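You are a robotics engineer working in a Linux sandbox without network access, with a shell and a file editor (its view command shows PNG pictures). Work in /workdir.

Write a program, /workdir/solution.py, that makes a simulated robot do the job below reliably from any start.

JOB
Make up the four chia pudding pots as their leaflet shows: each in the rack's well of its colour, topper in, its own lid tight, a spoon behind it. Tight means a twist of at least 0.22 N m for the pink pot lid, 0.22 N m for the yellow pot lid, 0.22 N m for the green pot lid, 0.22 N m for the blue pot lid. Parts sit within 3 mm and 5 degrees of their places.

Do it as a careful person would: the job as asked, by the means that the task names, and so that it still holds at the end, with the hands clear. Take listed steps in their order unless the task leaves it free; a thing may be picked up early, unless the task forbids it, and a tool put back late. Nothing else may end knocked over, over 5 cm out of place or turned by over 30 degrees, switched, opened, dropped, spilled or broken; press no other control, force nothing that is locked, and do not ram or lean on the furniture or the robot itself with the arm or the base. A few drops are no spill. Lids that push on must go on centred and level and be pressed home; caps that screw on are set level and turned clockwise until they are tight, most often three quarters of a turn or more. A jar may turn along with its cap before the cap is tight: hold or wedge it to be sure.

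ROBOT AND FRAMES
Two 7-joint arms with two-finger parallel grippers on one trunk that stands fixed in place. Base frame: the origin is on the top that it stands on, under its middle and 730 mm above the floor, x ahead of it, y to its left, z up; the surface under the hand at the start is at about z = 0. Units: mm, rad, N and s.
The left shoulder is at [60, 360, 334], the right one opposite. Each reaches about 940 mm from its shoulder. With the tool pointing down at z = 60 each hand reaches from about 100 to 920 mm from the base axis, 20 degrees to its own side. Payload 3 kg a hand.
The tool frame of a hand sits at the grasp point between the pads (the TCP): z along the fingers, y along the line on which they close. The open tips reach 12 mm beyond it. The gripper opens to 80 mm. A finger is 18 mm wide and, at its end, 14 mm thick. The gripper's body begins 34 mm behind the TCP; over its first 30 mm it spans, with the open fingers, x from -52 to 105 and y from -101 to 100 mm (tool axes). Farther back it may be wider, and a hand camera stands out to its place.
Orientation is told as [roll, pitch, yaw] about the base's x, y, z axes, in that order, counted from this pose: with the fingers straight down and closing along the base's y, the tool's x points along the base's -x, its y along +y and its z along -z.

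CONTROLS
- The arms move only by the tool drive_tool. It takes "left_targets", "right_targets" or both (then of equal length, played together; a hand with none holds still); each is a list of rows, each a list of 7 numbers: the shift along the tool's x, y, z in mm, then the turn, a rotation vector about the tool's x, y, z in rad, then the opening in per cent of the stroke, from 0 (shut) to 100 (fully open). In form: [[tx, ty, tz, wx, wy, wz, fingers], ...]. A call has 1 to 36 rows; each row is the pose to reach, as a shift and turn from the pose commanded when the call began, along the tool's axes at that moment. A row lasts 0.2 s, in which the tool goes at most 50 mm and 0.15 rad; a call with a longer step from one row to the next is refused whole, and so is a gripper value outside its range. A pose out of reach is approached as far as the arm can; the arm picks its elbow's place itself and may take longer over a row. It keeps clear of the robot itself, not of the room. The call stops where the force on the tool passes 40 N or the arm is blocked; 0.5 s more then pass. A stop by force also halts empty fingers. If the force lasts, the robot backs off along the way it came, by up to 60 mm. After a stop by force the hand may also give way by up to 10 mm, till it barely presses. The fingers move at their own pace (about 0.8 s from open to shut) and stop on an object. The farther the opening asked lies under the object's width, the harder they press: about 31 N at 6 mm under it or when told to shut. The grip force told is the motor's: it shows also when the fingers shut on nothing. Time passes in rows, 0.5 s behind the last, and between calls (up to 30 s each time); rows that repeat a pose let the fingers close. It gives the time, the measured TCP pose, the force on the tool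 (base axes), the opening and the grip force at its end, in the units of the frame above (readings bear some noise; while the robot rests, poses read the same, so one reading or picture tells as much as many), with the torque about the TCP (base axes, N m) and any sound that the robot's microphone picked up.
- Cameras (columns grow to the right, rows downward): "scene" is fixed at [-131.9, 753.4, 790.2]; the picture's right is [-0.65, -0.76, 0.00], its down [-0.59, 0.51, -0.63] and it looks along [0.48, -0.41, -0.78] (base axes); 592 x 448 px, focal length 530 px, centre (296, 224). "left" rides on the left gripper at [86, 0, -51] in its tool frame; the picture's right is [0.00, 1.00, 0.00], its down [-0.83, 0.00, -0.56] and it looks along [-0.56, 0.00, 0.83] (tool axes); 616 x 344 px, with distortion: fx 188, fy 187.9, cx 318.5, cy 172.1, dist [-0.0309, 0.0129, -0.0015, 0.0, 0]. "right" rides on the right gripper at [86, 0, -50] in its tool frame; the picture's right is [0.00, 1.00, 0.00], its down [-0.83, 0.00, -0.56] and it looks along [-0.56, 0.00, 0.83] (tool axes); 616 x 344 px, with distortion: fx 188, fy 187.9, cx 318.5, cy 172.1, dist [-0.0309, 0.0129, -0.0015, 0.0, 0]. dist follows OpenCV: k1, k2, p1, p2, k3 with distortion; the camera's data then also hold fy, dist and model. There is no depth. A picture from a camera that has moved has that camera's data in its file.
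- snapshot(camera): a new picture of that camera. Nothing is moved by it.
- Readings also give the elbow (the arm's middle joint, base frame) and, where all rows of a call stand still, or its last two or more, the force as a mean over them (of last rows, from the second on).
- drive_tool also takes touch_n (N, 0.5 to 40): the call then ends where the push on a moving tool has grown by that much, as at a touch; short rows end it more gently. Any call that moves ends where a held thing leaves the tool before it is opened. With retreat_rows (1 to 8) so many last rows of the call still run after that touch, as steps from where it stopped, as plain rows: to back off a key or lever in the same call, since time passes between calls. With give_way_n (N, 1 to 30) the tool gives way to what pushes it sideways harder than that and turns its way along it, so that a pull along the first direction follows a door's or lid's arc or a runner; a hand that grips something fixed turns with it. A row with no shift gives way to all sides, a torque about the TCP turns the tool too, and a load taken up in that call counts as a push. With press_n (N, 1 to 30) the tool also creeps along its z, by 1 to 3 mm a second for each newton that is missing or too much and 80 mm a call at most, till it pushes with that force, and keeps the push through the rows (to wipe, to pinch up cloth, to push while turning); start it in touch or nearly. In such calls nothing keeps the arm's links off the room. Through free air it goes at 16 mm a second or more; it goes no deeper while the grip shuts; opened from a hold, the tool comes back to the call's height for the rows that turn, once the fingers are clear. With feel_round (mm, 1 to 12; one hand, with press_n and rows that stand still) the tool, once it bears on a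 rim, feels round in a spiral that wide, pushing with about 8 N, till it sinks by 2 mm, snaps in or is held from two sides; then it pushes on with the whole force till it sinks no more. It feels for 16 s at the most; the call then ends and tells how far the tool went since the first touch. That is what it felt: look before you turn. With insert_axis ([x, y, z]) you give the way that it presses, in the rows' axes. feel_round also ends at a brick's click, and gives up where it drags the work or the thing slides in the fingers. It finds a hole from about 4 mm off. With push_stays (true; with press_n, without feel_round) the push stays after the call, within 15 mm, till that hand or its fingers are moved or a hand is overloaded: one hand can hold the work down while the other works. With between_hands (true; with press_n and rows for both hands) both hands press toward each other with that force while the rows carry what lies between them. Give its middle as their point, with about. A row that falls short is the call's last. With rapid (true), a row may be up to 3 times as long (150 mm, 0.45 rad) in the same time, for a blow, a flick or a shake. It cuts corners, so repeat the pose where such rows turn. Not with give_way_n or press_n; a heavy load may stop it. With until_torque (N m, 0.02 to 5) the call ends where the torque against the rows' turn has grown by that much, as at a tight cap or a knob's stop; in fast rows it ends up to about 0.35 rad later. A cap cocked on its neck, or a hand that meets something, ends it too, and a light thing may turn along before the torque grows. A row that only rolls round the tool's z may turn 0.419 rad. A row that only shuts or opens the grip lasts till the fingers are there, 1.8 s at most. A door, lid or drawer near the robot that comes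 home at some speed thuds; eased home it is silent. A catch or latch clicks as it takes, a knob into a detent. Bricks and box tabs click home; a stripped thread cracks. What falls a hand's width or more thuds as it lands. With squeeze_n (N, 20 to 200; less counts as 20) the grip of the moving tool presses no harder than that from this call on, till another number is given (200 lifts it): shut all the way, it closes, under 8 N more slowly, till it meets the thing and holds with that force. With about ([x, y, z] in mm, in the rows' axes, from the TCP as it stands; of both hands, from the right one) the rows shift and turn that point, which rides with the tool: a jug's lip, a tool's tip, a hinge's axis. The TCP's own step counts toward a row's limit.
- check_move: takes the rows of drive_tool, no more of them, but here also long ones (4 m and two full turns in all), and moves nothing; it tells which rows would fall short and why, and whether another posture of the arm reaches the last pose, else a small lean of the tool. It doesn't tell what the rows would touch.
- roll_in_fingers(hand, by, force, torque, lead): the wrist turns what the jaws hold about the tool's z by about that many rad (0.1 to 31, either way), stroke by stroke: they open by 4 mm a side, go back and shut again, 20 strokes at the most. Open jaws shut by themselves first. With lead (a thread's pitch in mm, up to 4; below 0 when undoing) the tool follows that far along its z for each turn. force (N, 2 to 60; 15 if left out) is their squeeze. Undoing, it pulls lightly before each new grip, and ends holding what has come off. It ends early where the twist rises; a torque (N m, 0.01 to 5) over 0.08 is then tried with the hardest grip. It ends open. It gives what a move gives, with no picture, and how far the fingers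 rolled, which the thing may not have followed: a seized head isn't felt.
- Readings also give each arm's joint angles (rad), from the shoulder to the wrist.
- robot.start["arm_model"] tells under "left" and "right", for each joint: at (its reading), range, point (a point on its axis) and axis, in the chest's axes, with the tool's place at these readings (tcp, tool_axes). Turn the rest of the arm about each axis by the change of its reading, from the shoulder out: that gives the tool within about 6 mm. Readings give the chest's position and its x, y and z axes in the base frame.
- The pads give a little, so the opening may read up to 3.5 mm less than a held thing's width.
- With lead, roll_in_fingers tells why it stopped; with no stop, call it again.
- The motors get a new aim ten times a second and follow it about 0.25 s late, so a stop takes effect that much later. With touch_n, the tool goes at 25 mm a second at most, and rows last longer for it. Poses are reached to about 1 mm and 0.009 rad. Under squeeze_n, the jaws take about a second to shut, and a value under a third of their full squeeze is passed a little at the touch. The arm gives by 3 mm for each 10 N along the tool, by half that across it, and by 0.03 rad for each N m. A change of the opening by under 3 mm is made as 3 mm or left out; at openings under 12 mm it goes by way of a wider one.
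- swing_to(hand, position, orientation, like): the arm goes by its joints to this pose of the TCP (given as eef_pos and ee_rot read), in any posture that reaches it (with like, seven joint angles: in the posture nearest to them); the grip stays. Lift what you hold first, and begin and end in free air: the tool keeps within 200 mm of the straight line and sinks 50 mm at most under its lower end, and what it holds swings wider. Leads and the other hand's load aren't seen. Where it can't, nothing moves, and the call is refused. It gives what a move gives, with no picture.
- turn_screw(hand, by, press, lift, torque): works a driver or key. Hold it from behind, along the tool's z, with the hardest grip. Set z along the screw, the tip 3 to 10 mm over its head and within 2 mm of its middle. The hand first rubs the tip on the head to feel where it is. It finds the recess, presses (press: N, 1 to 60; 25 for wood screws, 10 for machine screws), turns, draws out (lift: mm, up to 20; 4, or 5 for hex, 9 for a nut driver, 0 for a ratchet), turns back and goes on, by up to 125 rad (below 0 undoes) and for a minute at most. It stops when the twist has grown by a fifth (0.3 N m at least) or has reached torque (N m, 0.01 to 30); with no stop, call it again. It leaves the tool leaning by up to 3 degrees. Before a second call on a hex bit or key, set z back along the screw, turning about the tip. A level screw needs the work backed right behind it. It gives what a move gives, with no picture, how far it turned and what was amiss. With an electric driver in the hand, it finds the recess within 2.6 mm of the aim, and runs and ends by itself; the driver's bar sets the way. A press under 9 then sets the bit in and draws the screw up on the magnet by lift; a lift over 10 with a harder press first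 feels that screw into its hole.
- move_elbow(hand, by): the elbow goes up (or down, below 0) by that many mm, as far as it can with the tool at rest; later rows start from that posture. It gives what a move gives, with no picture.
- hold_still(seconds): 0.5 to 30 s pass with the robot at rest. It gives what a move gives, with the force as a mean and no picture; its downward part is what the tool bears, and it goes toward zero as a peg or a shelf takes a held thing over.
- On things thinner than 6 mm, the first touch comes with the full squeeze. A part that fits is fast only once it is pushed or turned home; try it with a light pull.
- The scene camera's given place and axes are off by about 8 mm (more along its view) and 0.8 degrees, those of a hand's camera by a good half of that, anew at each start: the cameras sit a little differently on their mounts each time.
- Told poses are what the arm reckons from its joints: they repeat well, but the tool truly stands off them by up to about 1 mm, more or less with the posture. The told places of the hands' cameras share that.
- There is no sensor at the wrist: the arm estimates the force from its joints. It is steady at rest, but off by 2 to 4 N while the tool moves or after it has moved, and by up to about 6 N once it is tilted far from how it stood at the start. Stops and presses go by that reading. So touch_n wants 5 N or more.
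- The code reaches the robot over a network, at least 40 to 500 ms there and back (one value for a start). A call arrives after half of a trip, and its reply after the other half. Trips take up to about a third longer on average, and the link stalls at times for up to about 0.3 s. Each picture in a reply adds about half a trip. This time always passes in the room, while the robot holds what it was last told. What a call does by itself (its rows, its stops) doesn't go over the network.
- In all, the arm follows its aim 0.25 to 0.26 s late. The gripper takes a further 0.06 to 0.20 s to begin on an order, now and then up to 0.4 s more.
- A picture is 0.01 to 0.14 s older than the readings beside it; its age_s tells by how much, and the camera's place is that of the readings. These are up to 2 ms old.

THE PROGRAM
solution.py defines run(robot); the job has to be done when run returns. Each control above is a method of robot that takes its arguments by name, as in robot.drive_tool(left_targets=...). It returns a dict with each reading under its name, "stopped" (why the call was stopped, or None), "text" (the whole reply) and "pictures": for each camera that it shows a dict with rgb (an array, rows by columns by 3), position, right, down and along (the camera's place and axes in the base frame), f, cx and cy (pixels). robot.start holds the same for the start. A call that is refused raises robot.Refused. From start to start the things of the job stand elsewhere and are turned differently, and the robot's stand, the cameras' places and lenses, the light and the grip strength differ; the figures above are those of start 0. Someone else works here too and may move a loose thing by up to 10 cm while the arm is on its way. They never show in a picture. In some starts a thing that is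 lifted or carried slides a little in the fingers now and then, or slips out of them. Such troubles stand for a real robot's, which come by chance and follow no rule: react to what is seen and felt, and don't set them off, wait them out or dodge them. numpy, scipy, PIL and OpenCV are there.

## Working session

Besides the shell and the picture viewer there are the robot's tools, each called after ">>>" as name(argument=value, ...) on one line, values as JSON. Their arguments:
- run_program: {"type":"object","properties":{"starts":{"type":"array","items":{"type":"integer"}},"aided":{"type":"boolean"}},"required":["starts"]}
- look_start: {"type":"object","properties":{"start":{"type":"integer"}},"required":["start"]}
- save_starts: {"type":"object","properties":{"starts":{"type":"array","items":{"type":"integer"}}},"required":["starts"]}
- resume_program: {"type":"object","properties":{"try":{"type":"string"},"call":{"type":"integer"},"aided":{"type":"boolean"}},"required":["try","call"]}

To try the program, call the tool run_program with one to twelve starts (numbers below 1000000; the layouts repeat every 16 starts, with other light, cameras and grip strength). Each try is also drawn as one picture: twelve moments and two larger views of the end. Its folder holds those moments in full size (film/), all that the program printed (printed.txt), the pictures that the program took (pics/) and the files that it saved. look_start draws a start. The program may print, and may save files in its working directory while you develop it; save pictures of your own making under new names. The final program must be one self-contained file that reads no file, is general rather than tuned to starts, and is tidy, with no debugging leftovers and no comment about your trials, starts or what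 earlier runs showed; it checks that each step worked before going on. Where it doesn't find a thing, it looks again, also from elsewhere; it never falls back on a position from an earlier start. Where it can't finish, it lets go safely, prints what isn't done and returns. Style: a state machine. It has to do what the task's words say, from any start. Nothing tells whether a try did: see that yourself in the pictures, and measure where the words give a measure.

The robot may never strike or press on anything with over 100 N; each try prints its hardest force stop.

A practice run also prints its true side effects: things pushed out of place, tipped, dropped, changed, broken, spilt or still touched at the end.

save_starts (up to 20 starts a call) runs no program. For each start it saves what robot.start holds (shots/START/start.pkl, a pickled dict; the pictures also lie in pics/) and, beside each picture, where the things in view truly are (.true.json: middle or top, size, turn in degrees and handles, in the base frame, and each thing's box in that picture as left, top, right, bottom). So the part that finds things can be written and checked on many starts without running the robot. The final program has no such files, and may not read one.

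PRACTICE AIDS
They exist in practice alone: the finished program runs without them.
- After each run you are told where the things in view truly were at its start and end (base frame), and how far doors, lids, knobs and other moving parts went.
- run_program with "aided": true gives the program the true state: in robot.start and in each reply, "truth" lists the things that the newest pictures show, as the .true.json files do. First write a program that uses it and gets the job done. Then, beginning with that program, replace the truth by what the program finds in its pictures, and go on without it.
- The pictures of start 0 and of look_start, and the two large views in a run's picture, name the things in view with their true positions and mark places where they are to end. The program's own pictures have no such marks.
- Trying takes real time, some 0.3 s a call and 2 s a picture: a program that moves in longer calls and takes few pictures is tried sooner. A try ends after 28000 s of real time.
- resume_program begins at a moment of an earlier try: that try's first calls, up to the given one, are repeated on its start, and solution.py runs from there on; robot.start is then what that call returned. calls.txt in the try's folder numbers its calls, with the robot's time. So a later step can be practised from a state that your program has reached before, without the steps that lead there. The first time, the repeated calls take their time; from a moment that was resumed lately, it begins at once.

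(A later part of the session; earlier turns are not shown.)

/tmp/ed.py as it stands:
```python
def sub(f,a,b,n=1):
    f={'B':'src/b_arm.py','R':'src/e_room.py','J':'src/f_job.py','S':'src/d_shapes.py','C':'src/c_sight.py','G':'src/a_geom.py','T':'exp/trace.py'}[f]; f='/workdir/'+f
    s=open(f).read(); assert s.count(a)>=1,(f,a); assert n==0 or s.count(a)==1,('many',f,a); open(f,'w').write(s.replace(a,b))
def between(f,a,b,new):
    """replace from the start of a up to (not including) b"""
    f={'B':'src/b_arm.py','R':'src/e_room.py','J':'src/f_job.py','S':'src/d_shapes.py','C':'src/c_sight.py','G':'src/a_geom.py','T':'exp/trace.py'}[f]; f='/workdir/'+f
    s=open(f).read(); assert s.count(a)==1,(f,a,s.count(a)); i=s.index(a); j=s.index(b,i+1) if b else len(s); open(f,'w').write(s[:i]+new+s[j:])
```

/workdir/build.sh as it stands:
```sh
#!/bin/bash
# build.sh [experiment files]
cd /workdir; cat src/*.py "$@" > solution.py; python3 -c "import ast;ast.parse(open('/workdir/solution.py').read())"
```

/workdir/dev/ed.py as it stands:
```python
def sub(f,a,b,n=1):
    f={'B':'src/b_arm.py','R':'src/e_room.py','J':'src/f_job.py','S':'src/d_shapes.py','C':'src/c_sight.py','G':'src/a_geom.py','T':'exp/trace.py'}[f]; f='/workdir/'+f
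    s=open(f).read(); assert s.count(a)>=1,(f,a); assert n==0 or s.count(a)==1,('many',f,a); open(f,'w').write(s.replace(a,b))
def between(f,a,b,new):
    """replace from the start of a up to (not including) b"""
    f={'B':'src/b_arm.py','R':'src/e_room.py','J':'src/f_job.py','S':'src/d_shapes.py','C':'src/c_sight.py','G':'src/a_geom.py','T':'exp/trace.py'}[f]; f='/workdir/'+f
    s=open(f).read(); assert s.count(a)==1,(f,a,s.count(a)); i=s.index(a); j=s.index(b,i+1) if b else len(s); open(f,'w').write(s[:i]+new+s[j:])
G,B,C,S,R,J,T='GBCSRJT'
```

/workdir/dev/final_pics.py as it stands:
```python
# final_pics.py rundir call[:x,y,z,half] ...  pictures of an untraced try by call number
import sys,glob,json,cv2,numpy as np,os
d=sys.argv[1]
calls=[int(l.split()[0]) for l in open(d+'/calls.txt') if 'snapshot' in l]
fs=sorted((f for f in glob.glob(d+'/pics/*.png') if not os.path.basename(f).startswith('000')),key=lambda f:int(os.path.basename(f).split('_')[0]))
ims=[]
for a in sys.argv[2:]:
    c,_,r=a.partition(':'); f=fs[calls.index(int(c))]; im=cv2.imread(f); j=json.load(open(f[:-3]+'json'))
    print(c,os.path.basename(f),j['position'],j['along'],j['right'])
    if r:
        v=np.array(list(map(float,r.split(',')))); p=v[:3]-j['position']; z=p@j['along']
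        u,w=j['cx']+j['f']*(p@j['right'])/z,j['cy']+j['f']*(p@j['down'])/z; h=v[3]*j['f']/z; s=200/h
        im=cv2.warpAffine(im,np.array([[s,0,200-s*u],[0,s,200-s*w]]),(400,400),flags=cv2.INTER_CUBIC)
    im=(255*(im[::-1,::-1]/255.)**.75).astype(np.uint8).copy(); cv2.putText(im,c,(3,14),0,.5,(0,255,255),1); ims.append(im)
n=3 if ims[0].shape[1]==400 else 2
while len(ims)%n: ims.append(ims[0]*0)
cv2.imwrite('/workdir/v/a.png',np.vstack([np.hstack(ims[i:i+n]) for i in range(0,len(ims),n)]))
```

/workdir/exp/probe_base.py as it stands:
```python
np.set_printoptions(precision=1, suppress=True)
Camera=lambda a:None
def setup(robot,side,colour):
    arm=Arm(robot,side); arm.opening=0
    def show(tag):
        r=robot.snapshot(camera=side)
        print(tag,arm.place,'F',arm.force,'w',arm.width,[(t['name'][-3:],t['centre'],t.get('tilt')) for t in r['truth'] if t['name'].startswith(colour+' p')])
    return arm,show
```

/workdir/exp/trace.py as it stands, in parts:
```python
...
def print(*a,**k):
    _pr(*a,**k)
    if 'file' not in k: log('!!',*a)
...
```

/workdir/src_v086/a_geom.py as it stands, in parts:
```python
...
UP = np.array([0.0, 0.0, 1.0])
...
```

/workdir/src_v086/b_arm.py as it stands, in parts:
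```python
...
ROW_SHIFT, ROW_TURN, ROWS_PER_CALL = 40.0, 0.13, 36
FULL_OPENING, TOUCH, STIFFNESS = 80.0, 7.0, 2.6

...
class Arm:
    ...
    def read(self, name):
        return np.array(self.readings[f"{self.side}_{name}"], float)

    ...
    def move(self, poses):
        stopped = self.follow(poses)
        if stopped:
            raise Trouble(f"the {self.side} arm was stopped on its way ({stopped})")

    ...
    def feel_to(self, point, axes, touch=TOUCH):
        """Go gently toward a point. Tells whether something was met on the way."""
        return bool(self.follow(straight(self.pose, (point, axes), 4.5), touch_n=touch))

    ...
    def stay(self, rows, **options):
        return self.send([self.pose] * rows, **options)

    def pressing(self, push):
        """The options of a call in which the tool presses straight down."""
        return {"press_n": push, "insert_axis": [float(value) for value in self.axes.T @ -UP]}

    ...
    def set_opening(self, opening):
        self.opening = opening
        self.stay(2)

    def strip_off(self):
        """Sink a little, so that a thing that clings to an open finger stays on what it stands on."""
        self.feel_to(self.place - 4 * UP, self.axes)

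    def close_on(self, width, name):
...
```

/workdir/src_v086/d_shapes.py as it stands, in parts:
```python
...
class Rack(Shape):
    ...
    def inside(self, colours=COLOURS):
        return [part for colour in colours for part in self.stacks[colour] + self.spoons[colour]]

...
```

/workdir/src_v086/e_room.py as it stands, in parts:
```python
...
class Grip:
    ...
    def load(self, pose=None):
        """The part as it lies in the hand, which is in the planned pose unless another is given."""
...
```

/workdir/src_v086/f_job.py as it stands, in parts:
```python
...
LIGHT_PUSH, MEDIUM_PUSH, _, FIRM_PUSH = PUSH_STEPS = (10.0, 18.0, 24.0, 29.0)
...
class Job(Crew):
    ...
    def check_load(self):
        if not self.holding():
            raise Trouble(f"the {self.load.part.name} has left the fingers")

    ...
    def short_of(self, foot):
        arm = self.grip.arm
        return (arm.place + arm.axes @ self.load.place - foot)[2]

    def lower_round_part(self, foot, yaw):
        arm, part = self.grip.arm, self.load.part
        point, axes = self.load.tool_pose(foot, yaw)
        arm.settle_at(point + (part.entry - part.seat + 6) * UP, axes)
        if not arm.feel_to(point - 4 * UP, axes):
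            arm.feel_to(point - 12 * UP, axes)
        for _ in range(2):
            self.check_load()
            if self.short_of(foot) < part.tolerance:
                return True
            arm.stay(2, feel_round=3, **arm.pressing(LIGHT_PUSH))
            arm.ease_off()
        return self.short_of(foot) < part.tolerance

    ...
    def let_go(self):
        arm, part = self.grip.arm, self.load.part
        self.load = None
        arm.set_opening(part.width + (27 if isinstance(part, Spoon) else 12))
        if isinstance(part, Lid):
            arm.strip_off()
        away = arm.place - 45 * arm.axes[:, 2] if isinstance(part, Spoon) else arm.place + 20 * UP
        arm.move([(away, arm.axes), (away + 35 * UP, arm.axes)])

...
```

View /workdir/runs/088_start1144/film.png

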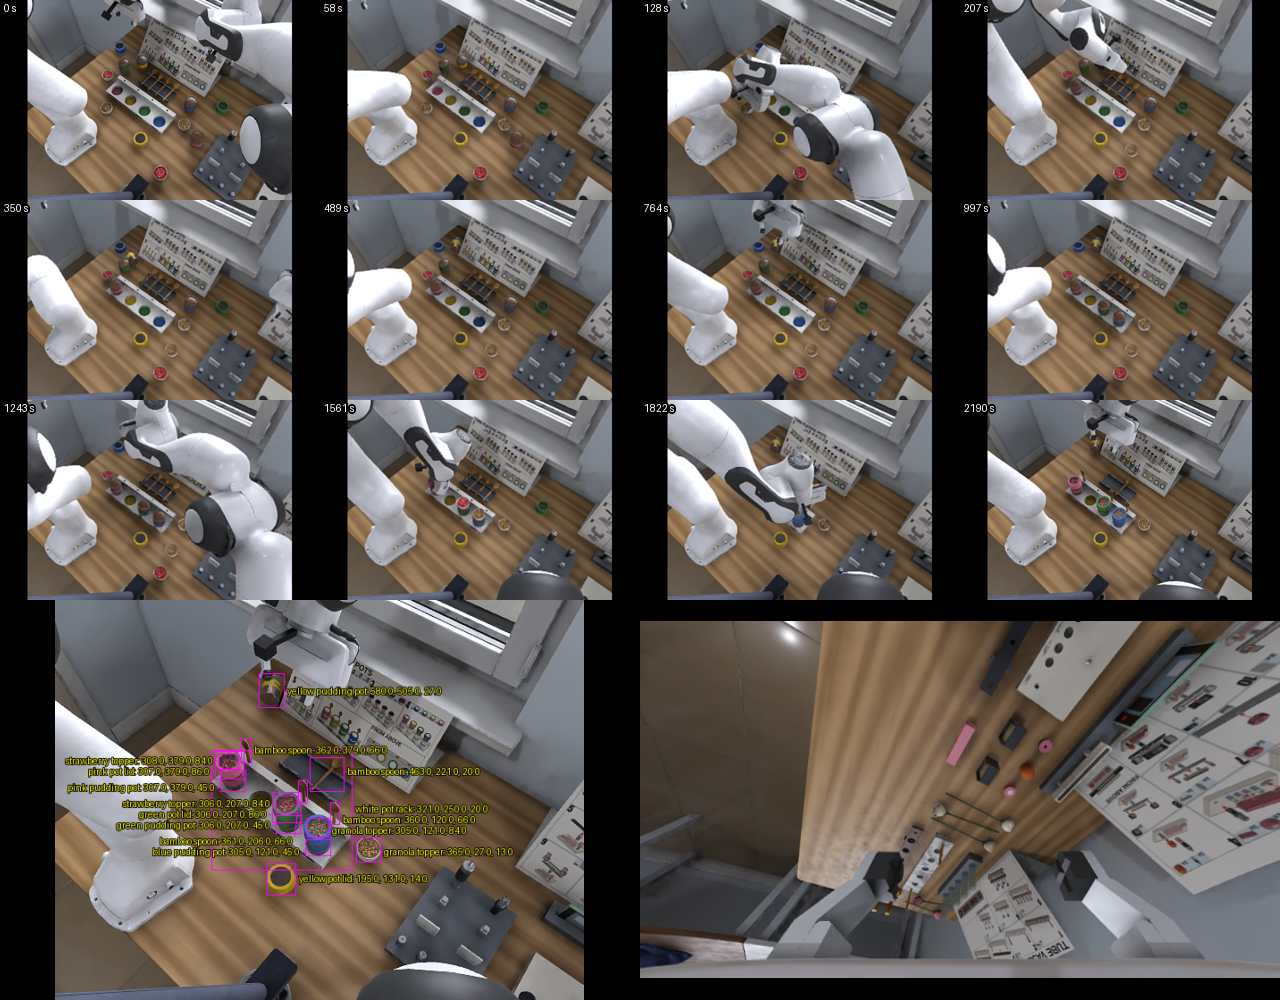

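```bash
cd /workdir && cat src/e_room.py
```

```text
# ---------------------------------------------------------------------------------------------
# The room, and poses of the hand in it
# ---------------------------------------------------------------------------------------------

VOXEL, VOXEL_ORIGIN, VOXEL_COUNTS = 10.0, vec(-100, -700, 5), (95, 160, 40)
CLUTTER_TOP, OVERHANGS_FROM = 310.0, 650.0
YAWS = np.radians(np.arange(0, 360, 10))
LEANS = np.radians([0, 8, 16, 24, 32, 40, 48, 55])
HEIGHTS = (130, 160, 190, 220, 250, 295, 340)
LANES = (None, 400, 330, 480)
LIFT, HOVER, ABOVE = 30.0, 65.0, 45.0
FULL_POT_TOP, AMPLE, EASY, TOO_AWKWARD = 100.0, 14.0, 25.0, 150.0
STEADY_LEAN = rad(50)  # beyond this a round part tends to swing in the fingers
SPOON_LEAN, SPOON_GRIP = rad(36), 59.0
TURNING_LEANS, STRAY_LEANS = LEANS[:5], sorted([*LEANS, *np.radians([-12, -24, -35])], key=abs)
MOST_LEAN, SHALLOW, PALM, TABLE_GAP = rad(70), 8.0, -33.0, 1.0


def box_points(*spans):
    """Points on the faces of a box, given by its spans along x, y and z."""
    ticks = [np.linspace(low, high, math.ceil((high - low) / 13) + 1) for low, high in spans]
    grid = np.stack(np.meshgrid(*ticks, indexing="ij"), -1)
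    on_face = np.ones(grid.shape[:3], bool)
    on_face[1:-1, 1:-1, 1:-1] = False
    return grid[on_face]


HAND_BODY = np.vstack([box_points((-20, 20), (-101, 101), (-108, -35)), box_points((-26, 26), (-60, 60), (-108, -64)),
                       box_points((-52, -30), (-17, 17), (-82, -46)), box_points((20, 75), (-12, 12), (-100, -72)),
                       box_points((75, 113), (-15, 15), (-83, -50)),
                       *(46 * spokes(16) + z * UP for z in range(-240, -114, 25))])
FINGER = np.array([(x, y, z) for x in (-10, 0, 10) for joint in FINGER_PARTS for y, z in joint + ((22, -14),)])


@lru_cache
def hand_points(opening):
    finger = FINGER + (0, opening / 2, 0)
    return np.vstack([HAND_BODY, finger, finger * (1, -1, 1)])


def tip_drop(lean):
    """How far the lowest corner of a fingertip lies under the TCP."""
    return 12 * math.cos(lean) + 9 * abs(math.sin(lean))


@dataclass
class Seat:
    """Where a part is to rest, how high over that it is brought, what it is put onto, and which way it is to lie."""
    place: np.ndarray
    rise: float = LIFT
    near: tuple = ()
    tilt: float = 0.0
    yaw: float = None


class Room:
    """What stands on the table: the robot's own bases, the things of the job, and other clutter."""

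    def __init__(self, arms):
        self.rack, self.comb, self.parts, self.barred = Rack(), Comb(), [], []
        self.kit = [*(Lid(f"{colour} lid", colour) for colour in COLOURS),
                    *(Pot(f"{colour} pot", colour) for colour in COLOURS),
                    *(Topper(f"{TOPPING[colour]} topper", TOPPING[colour]) for colour in COLOURS)]
        self.bases = [Block(np.zeros(3), 1000, 60)]
        for arm in arms:
            self.bases += [Block(at_height(arm.shoulder, 0), top, radius) for top, radius in ((155, 86), (400, 60))]
        self.clutter = VOXEL_ORIGIN[2] + VOXEL * np.indices(VOXEL_COUNTS)[2] - CLUTTER_TOP

    def blocks(self, ignore=()):
        shapes = (shape for shape in (self.rack, self.comb, *self.parts) if shape not in ignore)
        return self.bases + [block for shape in shapes for block in shape.blocks()]

    def seat_for(self, part, colour):
        near = self.rack.filling(type(part), colour)
        return Seat(self.rack.point(self.rack.seat(part, colour)), part.entry - part.seat + ABOVE, near)

    def later(self, part=None):
        """The room with four full pots in the rack, and without the parts that go in before a given one."""
        room = copy.copy(self)
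        room.bases = self.bases + [Block(self.rack.point(self.rack.well(c)), FULL_POT_TOP, LID_RADIUS) for c in COLOURS]
        gone = {Pot: Pot, Topper: (Pot, Topper), Lid: Part}.get(type(part), ())
        room.parts = [other for other in self.parts if not isinstance(other, gone)]
        return room

    def bare_spots(self, arms):
        """Places on the table, between things that stand on it and so not beyond its edge, the roomiest first."""
        known = np.array([thing.place[:2] for thing in (self.rack, self.comb, *self.parts, *self.bases)])
        xs, ys = (np.arange(low, high, 30) for low, high in zip(known.min(0), known.max(0)))
        spots = np.array(list(product(xs, ys, [1])))
        spots = spots[Delaunay(known).find_simplex(spots[:, :2]) >= 0]
        room = [block.distance(spots) for block in self.blocks()] + [self.from_clutter(spots)]
        room += [np.linalg.norm((spots - arm.shoulder)[:, :2], axis=1) - 200 for arm in arms]
        room = np.min(room, axis=0)
        chosen = []
        for k in np.argsort(-room):
            if room[k] > LID_RADIUS + 15 and all(norm(spots[k] - other) > 50 for other in chosen):
                chosen.append(at_height(spots[k], 0))
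        return chosen[:16]

    def carve(self, pictures):
        """Take as clutter the room that no picture sees through to the bare table.

        Over a bare spot all is taken to be free, except by the wall, from which things may jut out.
        """
        voxels = VOXEL_ORIGIN + VOXEL * np.moveaxis(np.indices(VOXEL_COUNTS), 0, -1)
        low = voxels[:, :, :int(CLUTTER_TOP / VOXEL)]
        free = np.zeros(low.shape[:3], bool)
        for picture in pictures:
            for part in self.parts:
                picture.hide(part.point(part.body()))
            table = cv2.erode(picture.shade("brown") * picture.clear, np.ones((3, 3)))
            free |= look_up(table, picture.project(low)) > 0.5
        taken = np.zeros(VOXEL_COUNTS, bool)
        taken[:, :, :low.shape[2]] = np.logical_and.accumulate(~free, axis=2) | (~free & (low[..., 0] > OVERHANGS_FROM))
        taken[:, :, low.shape[2]:] = voxels[:, :, low.shape[2]:, 0] > OVERHANGS_FROM
        for block in self.blocks():
            taken[block.distance(voxels[:, :, 0]) < 25] = False
        outside, inside = ndimage.distance_transform_edt(~taken), ndimage.distance_transform_edt(taken)
        self.clutter = VOXEL * np.where(taken, 0.5 - inside, outside - 0.5)

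    def from_clutter(self, points):
        cells = np.moveaxis((points - VOXEL_ORIGIN) / VOXEL, -1, 0)
        return ndimage.map_coordinates(self.clutter, cells, order=1, mode="nearest")

    def clearance(self, points, ignore=()):
        """The least distance from some points to what is known to stand about, if it is under the ample one."""
        points = points.reshape(-1, 3)
        points = points[np.argsort(points[:, 2])]
        least, lows, highs = min(AMPLE, points[0, 2] + 8), np.minimum.accumulate(points), np.maximum.accumulate(points)
        for block in self.blocks(ignore):
            count = np.searchsorted(points[:, 2], block.top + AMPLE)
            reach = block.radius + math.hypot(*block.half) + AMPLE
            if count and all(lows[count - 1, k] - reach < block.place[k] < highs[count - 1, k] + reach for k in (0, 1)):
                least = min(least, block.distance(points[:count]).min())
        return least

    def bears(self, points, part):
        """Whether a part with these points on its surface rests on the table or on a known thing, and in none."""
        others, lowest = self.blocks([part]), points[:, 2].min()
        rests = lowest < 8 or any(block.distance(points).min() < 6 for block in others)
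        return rests and lowest > -6 and all(block.distance(points.mean(0)) > 0 for block in others)

    def cost(self, arm, places, axes, opening, ignore=(), least_margin=2):
        """How awkward it is for a hand to pass through some places in one orientation."""
        margin = math.inf
        for place in places:
            margin = min(margin, arm.margin(place, axes))
            if margin < least_margin:
                return math.inf
        cloud = np.array(places)[:, None] + hand_points(opening) @ axes.T
        free = self.clearance(cloud, ignore)
        if free < 1.5 or cloud[..., 2].min() < TABLE_GAP:
            return math.inf
        crowding = np.maximum(18 - self.from_clutter(cloud), 0)
        return (0.2 * max(0.0, 30 - margin) + 0.25 * (AMPLE - free) ** 2
                + 0.5 * crowding.max() + 2 * math.sqrt(crowding.sum() / 12) + 0.3 * arm.intrusion(places[0], axes))

    def route(self, arm, start, point, yaw, lean, load, lane):
        """The least height at which a hand and its load pass all in their way (or infinity), and the poses.

        Where the route begins or ends close to clutter, it only has to draw away from it.
        """
        body = hand_points(arm.opening)[::2]
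        if load is not None:
            body = np.vstack([body, load.points()])
        things = [block for block in self.blocks([load and load.part]) if block.top < HEIGHTS[-1]]
        ends = np.array([place + body @ axes.T for place, axes in (start, (point, attitude(yaw, lean)))])
        room_at_ends = self.from_clutter(ends) - 2

        def passes(place, axes):
            cloud = place + body @ axes.T
            wanted = (room_at_ends + 0.2 * np.linalg.norm((cloud - ends)[..., :2], axis=-1)).min(0)
            return ((self.from_clutter(cloud) > np.minimum(wanted, 12)).all()
                    and all(block.distance(cloud).min() > 20 for block in things))

        for height in HEIGHTS:
            up, across, down = arm.arc(start, point, yaw, lean, height, lane)
            if all(passes(*pose) for pose in across):
                return height, up + across + down
        return math.inf, up + across + down

    def way_to(self, arm, point, yaw, lean, load=None, before=(), after=()):
        """A route that the arm can follow between some poses before and after it, or None. Loads go low."""
        routes = [self.route(arm, before[-1] if before else arm.pose, point, yaw, lean, load, lane) for lane in LANES]
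        routes.sort(key=lambda route: route[0] if load else route[0] == math.inf)
        return next((way for _, way in routes if arm.can_follow(before, way, after)), None)


@dataclass
class Load:
    """A part in a hand: its pose in the tool's axes, and its tilt toward the hand's yaw when it is put down."""
    part: Part
    place: np.ndarray
    axes: np.ndarray
    tilt: float

    @property
    def lean(self):
        """The hand's lean at which the part can be put down."""
        return wrap(math.atan2(self.axes[0, 2], -self.axes[2, 2]) + self.tilt)

    def points(self):
        return self.place + self.part.body() @ self.axes.T

    def tool_pose(self, spot, yaw):
        axes = attitude(yaw, self.lean)
        return self.part.resting(spot, self.tilt, yaw)[0] - axes @ self.place, axes

    def can_be_let_go(self):
        """Whether it keeps off the palm, and points away to be handed over or meets the table before the hand."""
        point, axes = self.tool_pose(0 * UP, 0)
        lowest = point[2] + (hand_points(FULL_OPENING) @ axes[2]).min()
        suits = self.axes[2, 2] > 0.9 if self.part.upside_down else abs(self.lean) < MOST_LEAN and lowest > TABLE_GAP
        return suits and self.points()[:, 2].min() > PALM


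@dataclass
class Grip:
    """A way to take a part. One that does not stand is taken at a hold on its axis, or a little over it."""
    cost: float
    arm: Arm
    part: Part
    yaw: float
    lean: float
    hold: float = None
    raised: float = 0.0
    tilt: float = 0.0

    @property
    def axes(self):
        return attitude(self.yaw, self.lean)

    @property
    def opening(self):
        return min(self.part.width + 19, FULL_OPENING)

    def places(self):
        """The TCP's places on the way in: where it hovers, over the part, and round it."""
        point = self.part.point((self.hold or self.part.tips + tip_drop(self.lean)) * UP) + self.raised * UP
        return [point + LIFT * UP - HOVER * self.axes[:, 2], point + LIFT * UP, point]

    def load(self, pose=None):
        """The part as it lies in the hand, which is in the planned pose unless another is given."""
        tool_place, tool_axes = pose or (self.places()[-1], self.axes)
        place, axes = self.part.place, self.part.axes
        if self.part.astray:
            axes = rot_z(self.yaw) @ rot_y(math.atan2(axes[:, 2] @ heading(self.yaw), axes[2, 2]))
            place = self.part.point(self.hold * UP) - self.hold * axes[:, 2]
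        return Load(self.part, tool_axes.T @ (place - tool_place), tool_axes.T @ axes, self.tilt)

    def lookout(self):
        """Where the hand waits to look: a leaning camera sees a standing pot's band only from the side."""
        aside = 90 if isinstance(self.part, Pot) and not self.hold and self.lean > 0 else 0
        return self.places()[0] + aside * self.axes[:, 1]

    def likeness(self, point, axes):
        """From 0 to 1, how nearly the hand takes up the room that it does in another pose."""
        apart = 1 - np.abs((self.axes * axes).sum(0)[1:])
        return math.exp(-6 * apart.sum() - (norm(self.places()[-1] - point) / 40) ** 2)


def seat_yaws(room, arm, load, seat):
    """The costs of the yaws at which a load can be lowered to a seat, least first."""
    options = []
    for yaw in YAWS if seat.yaw is None else [seat.yaw + math.pi * (load.tilt < 0)]:
        point, axes = load.tool_pose(seat.place, yaw)
        places = [point + up * UP for up in (0, 20, seat.rise)]
        cost = room.cost(arm, places, axes, load.part.width + 12, [load.part, *seat.near])
        options.append((cost + abs(arm.swivel(point, yaw)), yaw))
    return sorted(option for option in options if option[0] < math.inf)


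def leans_for(part):
    return [SPOON_LEAN] if isinstance(part, Spoon) else STRAY_LEANS if part.astray else LEANS


def ways_to_hold(arm, part, lean, tilt):
    """The grips at one lean that suit a part and let the hand put it down at a tilt."""
    if isinstance(part, Spoon):
        return [Grip(0, arm, part, yaw_of(part.axes, 2), lean, SPOON_GRIP, 1.2)]
    if not part.astray:
        return [Grip(0, arm, part, yaw, lean) for yaw in YAWS]
    grips, slant = [], tilt_of(part.axes)
    holds = [part.height - hold if part.upside_down else hold for hold in part.holds]
    raises = [0.0, SHALLOW] if math.sin(slant) > 0.7 else [0.0]
    for turn, hold, raised, last_tilt in product(YAWS, holds, raises, {tilt, -tilt}):
        skew = abs(math.sin(slant) * math.sin(turn))
        if skew < 0.2:
            cost = 60 * skew + 3 * raised + 6 * holds.index(hold)
            grips.append(Grip(cost, arm, part, yaw_of(part.axes, 2) + turn, lean, hold, raised, last_tilt))
    return [grip for grip in grips if grip.load().can_be_let_go()]


def takes_for(room, arm, part, lean, tilt=0.0):
    """The grips at one lean by which a hand can take a part, best first."""
    grips, ignore = ways_to_hold(arm, part, lean, tilt), [part, room.comb] if isinstance(part, Spoon) else [part]
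    for grip in grips:
        grip.cost += 20 * abs(lean) + 10 * (lean > STEADY_LEAN) + abs(arm.swivel(part.place, grip.yaw))
        grip.cost += room.cost(arm, [grip.lookout(), *grip.places()], grip.axes, grip.opening, ignore)
        grip.cost += 40 * sum(grip.likeness(*pose) for pose in room.barred)
    most = TOO_AWKWARD if part.astray else math.inf
    return sorted((grip for grip in grips if grip.cost < most), key=lambda grip: grip.cost)


def grips_for(room, arms, part, seat):
    """The grips by which a part can be taken and then put on a seat, if there is one, best first."""
    grips = []
    for lean, arm in product(leans_for(part), arms):
        if len(grips) > 3 and 20 * abs(lean) > grips[3].cost:
            break
        seats, takes = [(0, None)], takes_for(room, arm, part, lean, seat.tilt if seat else 0.0)
        for grip in takes[:5] if part.astray else takes[:12:3]:
            if seat and (part.astray or grip is takes[0]):
                seats = seat_yaws(room, arm, grip.load(), seat)
            grips += [replace(grip, cost=grip.cost + cost) for cost, _ in seats[:1]]
        grips.sort(key=lambda grip: grip.cost)
    return grips


def effort(room, arms, part, tilt=0.0):
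    """The cost of the best grip for a part, counting all easy grips alike."""
    least = math.inf
    for lean, arm in product(leans_for(part), arms):
        if least > EASY:
            least = min([least] + [grip.cost for grip in takes_for(room, arm, part, lean, tilt)])
    return max(least, EASY)


def hemmed_in(room, arms, part):
    """Whether a part will be awkward to take when its turn comes, and more so than it is now."""
    then = effort(room.later(part), arms, part)
    return then > EASY and then > effort(room, arms, part) + 4


def spots_for(room, arms, part):
    """Seats on the bare table from which a part will be easy to take when its turn comes."""
    later, moved = room.later(part), copy.copy(part)
    for spot in room.later().bare_spots(arms):
        moved.rest_on(Seat(spot))
        if effort(later, arms, moved) <= EASY:
            yield Seat(spot)


def carrying_costs(room, arms, part, seats):
    """For some seats of one tilt, the least costs at which a part is brought there."""
    takes = [grip for lean, arm in product(leans_for(part), arms)
             for grip in takes_for(room, arm, part, lean, seats[0].tilt)[:4]] if seats else []
    for seat in seats:
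        least = math.inf
        for grip in sorted(takes, key=lambda grip: grip.cost):
            if grip.cost < least - 5:
                least = min([least] + [grip.cost + cost for cost, _ in seat_yaws(room, grip.arm, grip.load(), seat)])
        if least < math.inf:
            yield least, seat


def ways_to_stand(room, arms, stray):
    """Seats with their costs: where a part that lies on its side is stood up, or is laid to be stood up next."""
    rest, moved = copy.copy(room), copy.copy(stray)
    rest.parts = [part for part in room.parts if part is not stray]
    stands = list(islice(spots_for(rest, arms, stray), 8))
    ways = [(cost + 15 * (tilt > 0), seat) for tilt in (0.0, stray.settles)
            for cost, seat in carrying_costs(room, arms, stray, [replace(seat, tilt=tilt) for seat in stands])]
    if all(cost > 3 * EASY for cost, _ in ways):
        beds = [Seat(spot, tilt=math.pi / 2, yaw=yaw) for spot, yaw in product(rest.bare_spots(arms), YAWS[::3])]
        for cost, bed in carrying_costs(room, arms, stray, beds):
            moved.rest_on(bed)
            change = norm(moved.middle - stray.middle) + 80 * norm(moved.axes[:, 2] - stray.axes[:, 2])
            if change > 40 and rest.clearance(moved.point(moved.body())) > 5:
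                ways.append((cost + effort(rest, arms, moved, moved.settles) + 40, bed))
    return [way for way in ways if way[0] < math.inf]


def remedies(room, arms, stray):
    """Moves, as (cost, part, seat), that help a part to stand again. Without a seat it goes to the other hand."""
    ways = [(effort(room, arms, stray), None)] if stray.upside_down else ways_to_stand(room, arms, stray)
    moves = [(cost, stray, seat) for cost, seat in ways]
    for part in room.parts:
        gap = stray.blocks()[0].distance(part.place + UP) - part.radius
        if gap < 25 and not (part.astray or isinstance(part, Spoon) or part in room.rack.inside()):
            seats = list(islice(spots_for(room, arms, part), 3))
            moves += [(cost + gap + 120, part, seat) for cost, seat in carrying_costs(room, arms, part, seats)]
    return sorted(moves, key=lambda move: move[0])


@dataclass
class Sweep:
    """The yaws, from first to last, through which a hand can turn about a point's vertical."""
    cost: float
    arm: Arm
    lean: float
    first: float
    last: float

    @property
    def span(self):
        return abs(self.first - self.last)

    def point(self, tips):
        return tips + tip_drop(self.lean) * UP

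    def poses(self, tips):
        return [(self.point(tips), attitude(yaw, self.lean)) for yaw in np.linspace(self.first, self.last, 9)]


def sweeps_for(room, arms, tips, opening, ignore, leans):
    """The free clockwise sweeps of fingers whose tips are at a place, and parts of those."""
    sweeps = []
    for lean, arm in ((lean, arm) for lean in leans for arm in arms):
        yaws = arm.bearing(tips) + arm.outward * np.arange(*ROLL_RANGE, rad(5))
        places = [tips + (tip_drop(lean) + up) * UP for up in (0, 20, ABOVE)]
        costs = np.array([room.cost(arm, places, attitude(yaw, lean), opening, ignore, 6) for yaw in yaws])
        for run in ndimage.find_objects(ndimage.label(costs < 45)[0]):
            low, high = yaws[run].min(), yaws[run].max()
            sweeps += [Sweep(costs[run].mean(), arm, lean, high - (high - low) * early, low + (high - low) * late)
                       for early, late in ((0, 0), (0.15, 0.15), (0.5, 0), (0, 0.5), (0.35, 0.35))]
    return [sweep for sweep in sweeps if sweep.span > rad(25)]
```

```bash
cd /workdir && python3 - <<'EOF'
import glob,json,os
d='runs/088_start1144'
C=[l.split() for l in open(d+'/calls.txt')]
calls=[(int(c[0]),float(c[1])) for c in C if c[3]=='snapshot']
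fs=sorted((f for f in glob.glob(d+'/pics/*.png') if not os.path.basename(f).startswith('000')),key=lambda f:int(os.path.basename(f).split('_')[0]))
for (c,t),f in zip(calls,fs):
    j=json.load(open(f[:-3]+'json'))
    if 150<t<1100 and j['position'][2]<400: print(c,t,f.split('_')[-1][0],j['position'],[round(a,2) for a in j['along']])
EOF
```

```text
69 166.3 l [250.8, -17.3, 239.7] [-0.03, -0.1, -0.99]
77 181.6 l [275.5, 379.3, 225.1] [-0.11, -0.0, -0.99]
82 187.2 l [273.0, 379.6, 221.4] [-0.1, 0.0, -0.99]
86 194.6 l [471.9, 496.7, 259.3] [-0.43, -0.37, -0.82]
90 200.3 l [474.1, 264.2, 258.2] [-0.03, 0.03, -1.0]
94 208.2 l [510.3, 299.1, 239.5] [-0.04, -0.0, -1.0]
105 230.5 l [472.5, 409.0, 260.3] [-0.43, -0.36, -0.83]
114 258.5 r [474.5, 174.1, 260.4] [-0.43, 0.36, -0.83]
154 356.8 r [399.6, 303.6, 258.6] [0.46, 0.79, -0.4]
162 376.4 l [412.3, 459.8, 259.4] [0.31, -0.0, -0.95]
167 389.8 l [517.3, 605.7, 128.9] [-0.14, -0.84, -0.53]
217 495.7 l [399.2, 504.7, 260.5] [0.56, 0.0, -0.83]
224 515.3 r [446.6, 279.6, 259.8] [0.45, 0.79, -0.41]
232 554.3 l [524.2, 471.2, 172.9] [0.48, 0.29, -0.83]
279 653.5 l [400.2, 504.8, 258.4] [0.56, -0.0, -0.83]
286 672.5 r [451.4, 277.8, 259.0] [0.46, 0.79, -0.41]
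294 705.8 l [505.0, 463.6, 172.4] [0.49, 0.27, -0.83]
343 809.2 l [399.1, 504.1, 259.5] [0.56, -0.0, -0.83]
350 829.8 r [446.2, 279.3, 260.2] [0.45, 0.8, -0.4]
358 851.4 l [343.8, 520.6, 220.3] [0.43, 0.07, -0.9]
367 866.4 l [239.7, 244.8, 192.0] [0.38, -0.22, -0.9]
374 874.1 l [239.4, 247.5, 186.6] [0.38, -0.23, -0.9]
379 878.2 l [378.9, 101.5, 208.3] [0.49, -0.28, -0.83]
388 891.5 l [242.0, 178.4, 178.3] [0.43, -0.37, -0.83]
395 899.4 l [240.6, 178.0, 173.2] [0.44, -0.37, -0.82]
437 991.4 l [400.6, 505.9, 259.1] [0.56, 0.01, -0.83]
444 1010.1 r [451.8, 279.0, 258.5] [0.46, 0.79, -0.41]
```

```bash
cd /workdir && python3 dev/final_pics.py runs/088_start1144 162 167 217 232 279 294
```

```text
162 193_left.png [412.3, 459.8, 259.4] [0.3083, -0.0036, -0.9513] [-0.0004, 1.0, -0.0039]
167 198_left.png [517.3, 605.7, 128.9] [-0.1446, -0.8375, -0.5271] [0.985, -0.1724, 0.0038]
217 253_left.png [399.2, 504.7, 260.5] [0.5641, 0.0004, -0.8257] [-0.0025, 1.0, -0.0013]
232 270_left.png [524.2, 471.2, 172.9] [0.4778, 0.2891, -0.8295] [-0.5182, 0.8553, -0.0004]
279 320_left.png [400.2, 504.8, 258.4] [0.5631, -0.0035, -0.8263] [0.005, 1.0, -0.0008]
294 336_left.png [505.0, 463.6, 172.4] [0.4882, 0.2742, -0.8285] [-0.4943, 0.8693, -0.0036]
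```

View /workdir/v/a.png

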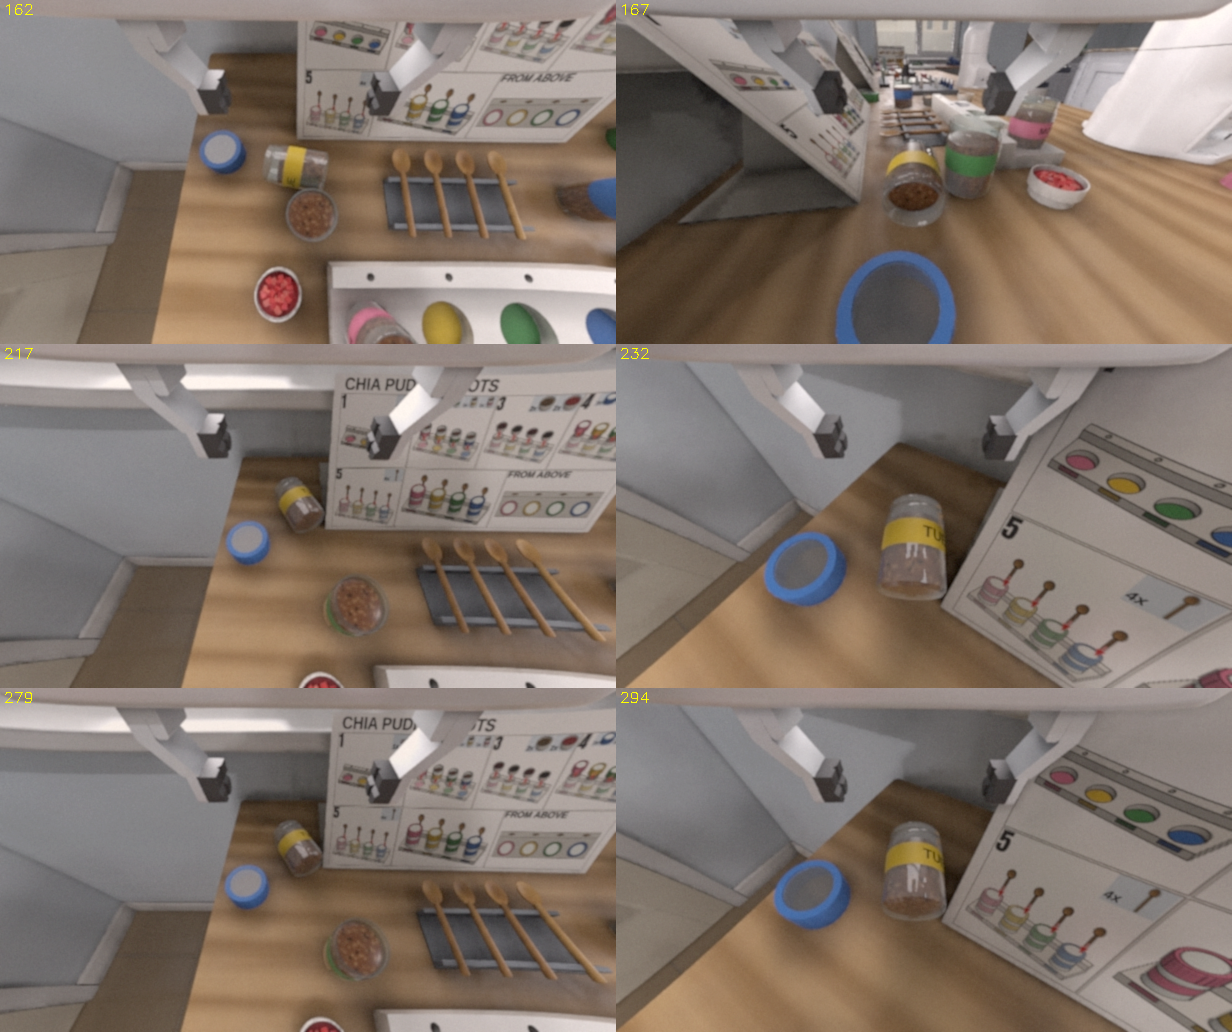

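```bash
cd /workdir && for d in runs/0{6[2-9],7[0-9],8[0-58]}_start*; do if [ -f $d/printed.txt ]; then n=$(ls -d ${d%%_*}_* | wc -l); if [ $n -ge 6 ]; then if grep -q "Not done" $d/printed.txt; then echo "$d ($n): $(grep -v 'Not done' $d/printed.txt | cut -c1-95 | uniq -c | head -4 | tr -s ' ' | tr '\n' '|')"; fi; fi; fi; done | cut -c1-420; for b in $(ls runs | cut -c1-3 | uniq -c | awk '$1>=6{print $2}'); do echo -n "$b:$(ls -d runs/${b}_* | wc -l)/$(cat runs/${b}_*/printed.txt | grep -c 'left the') "; done
```

```text
runs/062_start1065 (12):  1 pink lid on: the part has not been found| 5 spoon facing the yellow pot: no hand can turn it|
runs/062_start1066 (12):  1 blue pot in its well: the fingers closed to 0 mm instead of on the blue pot| 1 blue lid on: the left arm was stopped on its way (stopped in row 4 (left hand): the held thing | 1 blue lid on: the blue lid is not where it was| 1 blue lid on: the part has not been found|
runs/066_start1001 (6):  1 blue pot in its well: the blue pot has left the fingers| 4 blue pot in its well: the part has not been found|
runs/066_start1002 (6):  1 green pot in its well: the green pot has left the fingers| 1 Looking round: the fingers closed to 57 mm instead of on the green pot| 1 Looking round: the green pot does not stand| 1 topper in the green pot: the strawberry topper has left the fingers|
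runs/066_start1003 (6):  1 yellow pot in its well: the yellow pot has left the fingers| 1 Looking round: the yellow pot does not stand| 1 topper in the yellow pot: the granola topper has left the fingers| 1 yellow lid on: the yellow lid has left the fingers|
runs/066_start1004 (6):  1 pink pot in its well: the pink pot has left the fingers| 1 Looking round: the pink pot does not stand| 1 topper in the pink pot: the strawberry topper has left the fingers| 1 pink lid on: the pink lid has left the fingers|
runs/066_start1005 (6):  1 yellow pot in its well: the yellow pot has left the fingers| 1 Looking round: the yellow pot is not where it was| 1 topper in the yellow pot: the granola topper has left the fingers| 4 topper in the yellow pot: the granola topper does not go in|
runs/066_start1006 (6):  1 blue pot in its well: the blue pot has left the fingers| 1 Looking round: the blue pot does not stand| 1 topper in the blue pot: the granola topper has left the fingers| 1 blue lid on: the blue lid has left the fingers|
runs/079_start1091 (12):  1 pink pot in its well: the fingers closed to 0 mm instead of on the pink pot| 1 pink lid tight: the pink lid has not come down tight| 4 blue lid on: the part has not been found| 5 spoon behind the green pot: no hand can take the spoon|
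runs/084_start1125 (12):  1 green lid on: the right arm was stopped on its way (stopped in row 4 (right hand): the held thi| 2 green lid on: the green lid is not where it was| 1 Looking round: the green lid is not where it was| 2 green lid on: the green lid is not where it was|
runs/088_start1143 (12):  4 green lid on: the part has not been found| 5 spoon behind the yellow pot: no hand can take the spoon| 2 Looking round: the strawberry topper is not where it was| 1 Looking round: the fingers closed to 0 mm instead of on the strawberry topper|
runs/088_start1144 (12):  1 yellow pot in its well: the left arm was stopped on its way (stopped in row 4 (left hand): the | 1 Looking round: the left arm was stopped on its way (stopped in row 4 (left hand): the held thin| 2 Looking round: the fingers met something beside the yellow pot| 4 yellow pot in its well: the part has not been found|
016:8/0 035:6/2 036:8/0 042:6/0 047:10/3 052:12/5 053:12/1 054:12/3 062:12/2 066:6/15 071:12/1 079:12/4 083:12/4 084:12/3 087:12/36 088:12/3 
```

```bash
cd /workdir && python3 - <<'EOF'
exec(open('/workdir/dev/ed.py').read())
sub(B,'''    def strip_off(self):
        """Sink a little, so that a thing that clings to an open finger stays on what it stands on."""
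        self.feel_to(self.place - 4 * UP, self.axes)
''','''    def strip_off(self, push=STRIPPING_PUSH):
        """Sink a little, so that a thing that clings to an open finger stays behind; if it resists, push on."""
        place, axes = self.pose
        if self.feel_to(place - 4 * UP, axes):
            self.feel_to(place - 10 * UP, axes, push)
''')
sub(B,'FULL_OPENING, TOUCH, STIFFNESS = 80.0, 7.0, 2.6','FULL_OPENING, TOUCH, STRIPPING_PUSH, STIFFNESS = 80.0, 7.0, 30.0, 2.6')
sub(J,'''        if isinstance(part, Lid):
            arm.strip_off()
''','''        if isinstance(part, Lid):
            arm.strip_off(STRIPPING_PUSH if part in self.room.rack.inside() else TOUCH)
''')
sub(J,'''        for _ in range(2):
            self.check_load()
            if self.short_of(foot) < part.tolerance:
                return True
            arm.stay(2, feel_round=3, **arm.pressing(LIGHT_PUSH))
''','''        for searching in ({}, {"feel_round": 3}) * 2:
            self.check_load()
            if self.short_of(foot) < part.tolerance:
                return True
            arm.stay(2, **searching, **arm.pressing(LIGHT_PUSH))
''')
EOF
cat > exp/p4.py <<'EOF'
def run(robot):
    side=SIDE
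    arm,show=setup(robot,side,'green')
    arm.set_opening(70.4); show('open')
    arm.strip_off(); print(arm.readings['stopped']); show('dip')
    away=arm.place+20*UP; arm.move([(away,arm.axes),(away+35*UP,arm.axes)]); show('up')
EOF
echo "SIDE='left'" > exp/side.py; ./build.sh exp/probe_base.py exp/side.py exp/p4.py; grep -n "^#41[5-9]" runs/087_start1138/log.txt | cut -c1-120
```

```text
657:#415 r2 t975 [257.7   9.2 102.8] [60.2  6.5] F [-0.6 -0.9 -0.4] Mz -0.16 w58.8 feel_round=3 press_n=10.0 STOP stoppe
660:#416 r2 t979 [257.6   9.6  96.6] [60.1  5.3] F [ 0.4 -2.1 -0.2] Mz -0.12 w58.8 feel_round=3 press_n=10.0 STOP stoppe
663:#417 r2 t981 [257.6   9.5  96.2] [60.1  5.3] F [ 1.3 -2.6 -3.1] Mz -0.06 w70.5
664:#418 r2 t982 [258.   10.5  95.8] [60.1  5.2] F [ 0.8 -2.1  0.6] Mz 0.01 w70.5 touch_n=7.0 STOP stopped in row 2 (rig
665:#419 r3 t983 [257.8  10.1 150.8] [60.1  5.2] F [ 0.3 -2.4 -1.4] Mz -0.21 w70.8
```

>>> resume_program(try="088_start1143", call=378, aided=true)

```text
start 1143: the program ran to its end; ended at 732 s after 7 calls; force stops 0; side effects: none; picture: runs/094_start1143/film.png
truly, at the start (base frame, mm): white pot rack middle [273.0, 100.0, 20.0], turned -90.0 degrees; pink pudding pot middle [271.0, -204.0, 39.0], turned -111.0 degrees; strawberry topper middle [89.0, -203.0, 13.0], turned -65.0 degrees; bamboo spoon middle [421.0, 191.0, 20.0], turned 87.0 degrees; yellow pudding pot middle [407.0, 286.0, 39.0], turned -120.0 degrees; granola topper middle [72.0, 212.0, 13.0], turned -61.0 degrees; bamboo spoon middle [419.0, 145.0, 20.0], turned 87.0 degrees; green pudding pot middle [306.0, 407.0, 39.0], turned -61.0 degrees; strawberry topper middle [165.0, 243.0, 13.0], turned -76.0 degrees; bamboo spoon middle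 [416.0, 99.0, 20.0], turned 87.0 degrees; blue pudding pot middle [436.0, -60.0, 39.0], turned -120.0 degrees; granola topper middle [313.0, -120.0, 13.0], turned -86.0 degrees; bamboo spoon middle [414.0, 53.0, 20.0], turned 87.0 degrees; pink pot lid middle [180.0, 381.0, 14.0], turned -90.0 degrees; yellow pot lid middle [106.0, -8.0, 14.0], turned -90.0 degrees; green pot lid middle [473.0, -194.0, 14.0], turned -71.0 degrees
truly, at the end (base frame, mm): white pot rack middle [277.0, 100.0, 20.0], turned -90.0 degrees; strawberry topper middle [263.0, 58.0, 84.0], turned -56.0 degrees; bamboo spoon middle [421.0, 191.0, 20.0], turned 87.0 degrees; yellow pudding pot middle [262.0, 143.0, 45.0], turned 98.0 degrees; granola topper middle [262.0, -30.0, 84.0], turned -61.0 degrees; bamboo spoon middle [419.0, 145.0, 20.0], turned 87.0 degrees; green pudding pot middle [263.0, 58.0, 45.0], turned -111.0 degrees; bamboo spoon middle [416.0, 99.0, 20.0], turned 87.0 degrees; blue pudding pot middle [262.0, -29.0, 45.0], turned -170.0 degrees; granola topper middle [263.0, 143.0, 84.0], turned -178.0 degrees; bamboo spoon middle [414.0, 53.0, 20.0], turned 87.0 degrees; pink pot lid middle [367.0, 360.0, 14.0], turned -90.0 degrees; yellow pot lid middle [262.0, 143.0, 86.0], turned -19.0 degrees; green pot lid middle [263.0, 58.0, 91.0], turned -60.0 degrees; blue pot lid middle [506.0, 378.0, 14.0], turned -68.0 degrees; grey spoon comb middle [402.0, 123.0, 10.0], turned -93.0 degrees
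open [262.5  56.   95.8] F [ 1.1  1.9 -2.6] w 70.4 [('pot', [260.0, 55.0, 47.0], 4), ('lid', [258.0, 53.0, 93.0], 4)]
stopped in row 4 (left hand): the force on the tool changed by as much as was asked; the commanded pose now lies on the row's line, as far along as the tool got
dip [263.1  52.7  94.3] F [-0.5 -0.1 -0.6] w 70.6 [('pot', [263.0, 58.0, 45.0], 0), ('lid', [263.0, 58.0, 91.0], 0)]
up [262.6  53.  149.3] F [-0.5  1.  -1.4] w 70.6 [('pot', [263.0, 58.0, 45.0], 0), ('lid', [263.0, 58.0, 91.0], 0)]
```

```bash
cd /workdir && echo "SIDE='right'" > exp/side.py; ./build.sh exp/probe_base.py exp/side.py exp/p4.py
```

```text
(no output)
```

>>> resume_program(try="087_start1138", call=416, aided=true)

```text
start 1138: the program ran to its end; ended at 985 s after 7 calls; force stops 0; side effects: none; picture: runs/095_start1138/film.png
truly, at the start (base frame, mm): white pot rack middle [272.0, 51.0, 20.0], turned -89.0 degrees; pink pudding pot middle [300.0, -273.0, 39.0], turned -83.0 degrees; strawberry topper middle [81.0, -221.0, 13.0], turned -115.0 degrees; bamboo spoon middle [421.0, 119.0, 20.0], turned 90.0 degrees; yellow pudding pot middle [399.0, 185.0, 39.0], turned -94.0 degrees; granola topper middle [50.0, 153.0, 13.0], turned -94.0 degrees; bamboo spoon middle [421.0, 73.0, 20.0], turned 90.0 degrees; green pudding pot middle [270.0, 363.0, 39.0], turned -152.0 degrees; strawberry topper middle [151.0, 137.0, 13.0], turned -80.0 degrees; bamboo spoon middle [421.0, 27.0, 20.0], turned 90.0 degrees; blue pudding pot middle [436.0, -142.0, 39.0], turned -96.0 degrees; granola topper middle [345.0, -196.0, 13.0], turned -92.0 degrees; bamboo spoon middle [421.0, -19.0, 20.0], turned 90.0 degrees; pink pot lid middle [161.0, 250.0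, 14.0], turned -168.0 degrees; yellow pot lid middle [199.0, -205.0, 14.0], turned -123.0 degrees; green pot lid middle [458.0, -279.0, 14.0], turned -88.0 degrees
truly, at the end (base frame, mm): white pot rack middle [272.0, 51.0, 20.0], turned -89.0 degrees; pink pudding pot middle [300.0, -273.0, 39.0], turned -83.0 degrees; strawberry topper middle [81.0, -221.0, 13.0], turned -115.0 degrees; bamboo spoon middle [421.0, 119.0, 20.0], turned 90.0 degrees; yellow pudding pot middle [399.0, 185.0, 39.0], turned -94.0 degrees; granola topper middle [48.0, 155.0, 13.0], turned -93.0 degrees; bamboo spoon middle [421.0, 73.0, 20.0], turned 90.0 degrees; green pudding pot middle [258.0, 7.0, 45.0], turned 83.0 degrees; strawberry topper middle [258.0, 7.0, 84.0], turned 177.0 degrees; bamboo spoon middle [421.0, 27.0, 20.0], turned 90.0 degrees; blue pudding pot middle [436.0, -142.0, 39.0], turned -96.0 degrees; granola topper middle [345.0, -196.0, 13.0], turned -92.0 degrees; bamboo spoon middle [421.0, -19.0, 20.0], turned 90.0 degrees; pink pot lid middle [161.0, 250.0, 14.0], turned -168.0 degrees; yellow pot lid middle [199.0, -205.0, 14.0], turned -123.0 degrees; green pot lid middle [258.0, 7.0, 91.0], turned 154.0 degrees
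open [257.8   9.5  96.3] F [ 1.8 -2.6 -3. ] w 70.5 [('pot', [255.0, 9.0, 47.0], 4), ('lid', [253.0, 12.0, 93.0], 4)]
None
dip [257.3   9.5  85.9] F [ 2.5 -1.9  1.2] w 70.8 [('pot', [258.0, 7.0, 45.0], 0), ('lid', [258.0, 7.0, 91.0], 0)]
up [257.3   9.1 141.4] F [-1.1 -1.9 -2.7] w 70.8 [('pot', [258.0, 7.0, 45.0], 0), ('lid', [258.0, 7.0, 91.0], 0)]
```

```bash
cd /workdir && python3 - <<'EOF'
exec(open('/workdir/dev/ed.py').read())
sub(B,'''        """Sink a little, so that a thing that clings to an open finger stays behind; if it resists, push on."""
        place, axes = self.pose
        if self.feel_to(place - 4 * UP, axes):
            self.feel_to(place - 10 * UP, axes, push)
''','''        """Sink a little with open fingers. If a thing clings to one, let go of it anew, and at last push it off."""
        (place, axes), opening = self.pose, self.opening
        for _ in range(2):
            if not self.feel_to(place - 4 * UP, axes):
                return
            self.set_opening(0)
            self.set_opening(opening)
        if self.feel_to(place - 4 * UP, axes):
            self.feel_to(place - 10 * UP, axes, push)
''')
EOF
cat > exp/p4.py <<'EOF'
def run(robot):
    side=SIDE
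    arm,show=setup(robot,side,'green')
    so=arm.set_opening
    def spy(o): so(o); show('op%d'%o)
    arm.set_opening=spy
    arm.set_opening(70.4)
    arm.strip_off(); print(arm.readings['stopped']); show('dip')
    away=arm.place+20*UP; arm.move([(away,arm.axes),(away+35*UP,arm.axes)]); show('up')
EOF
./build.sh exp/probe_base.py exp/side.py exp/p4.py
```

```text
(no output)
```

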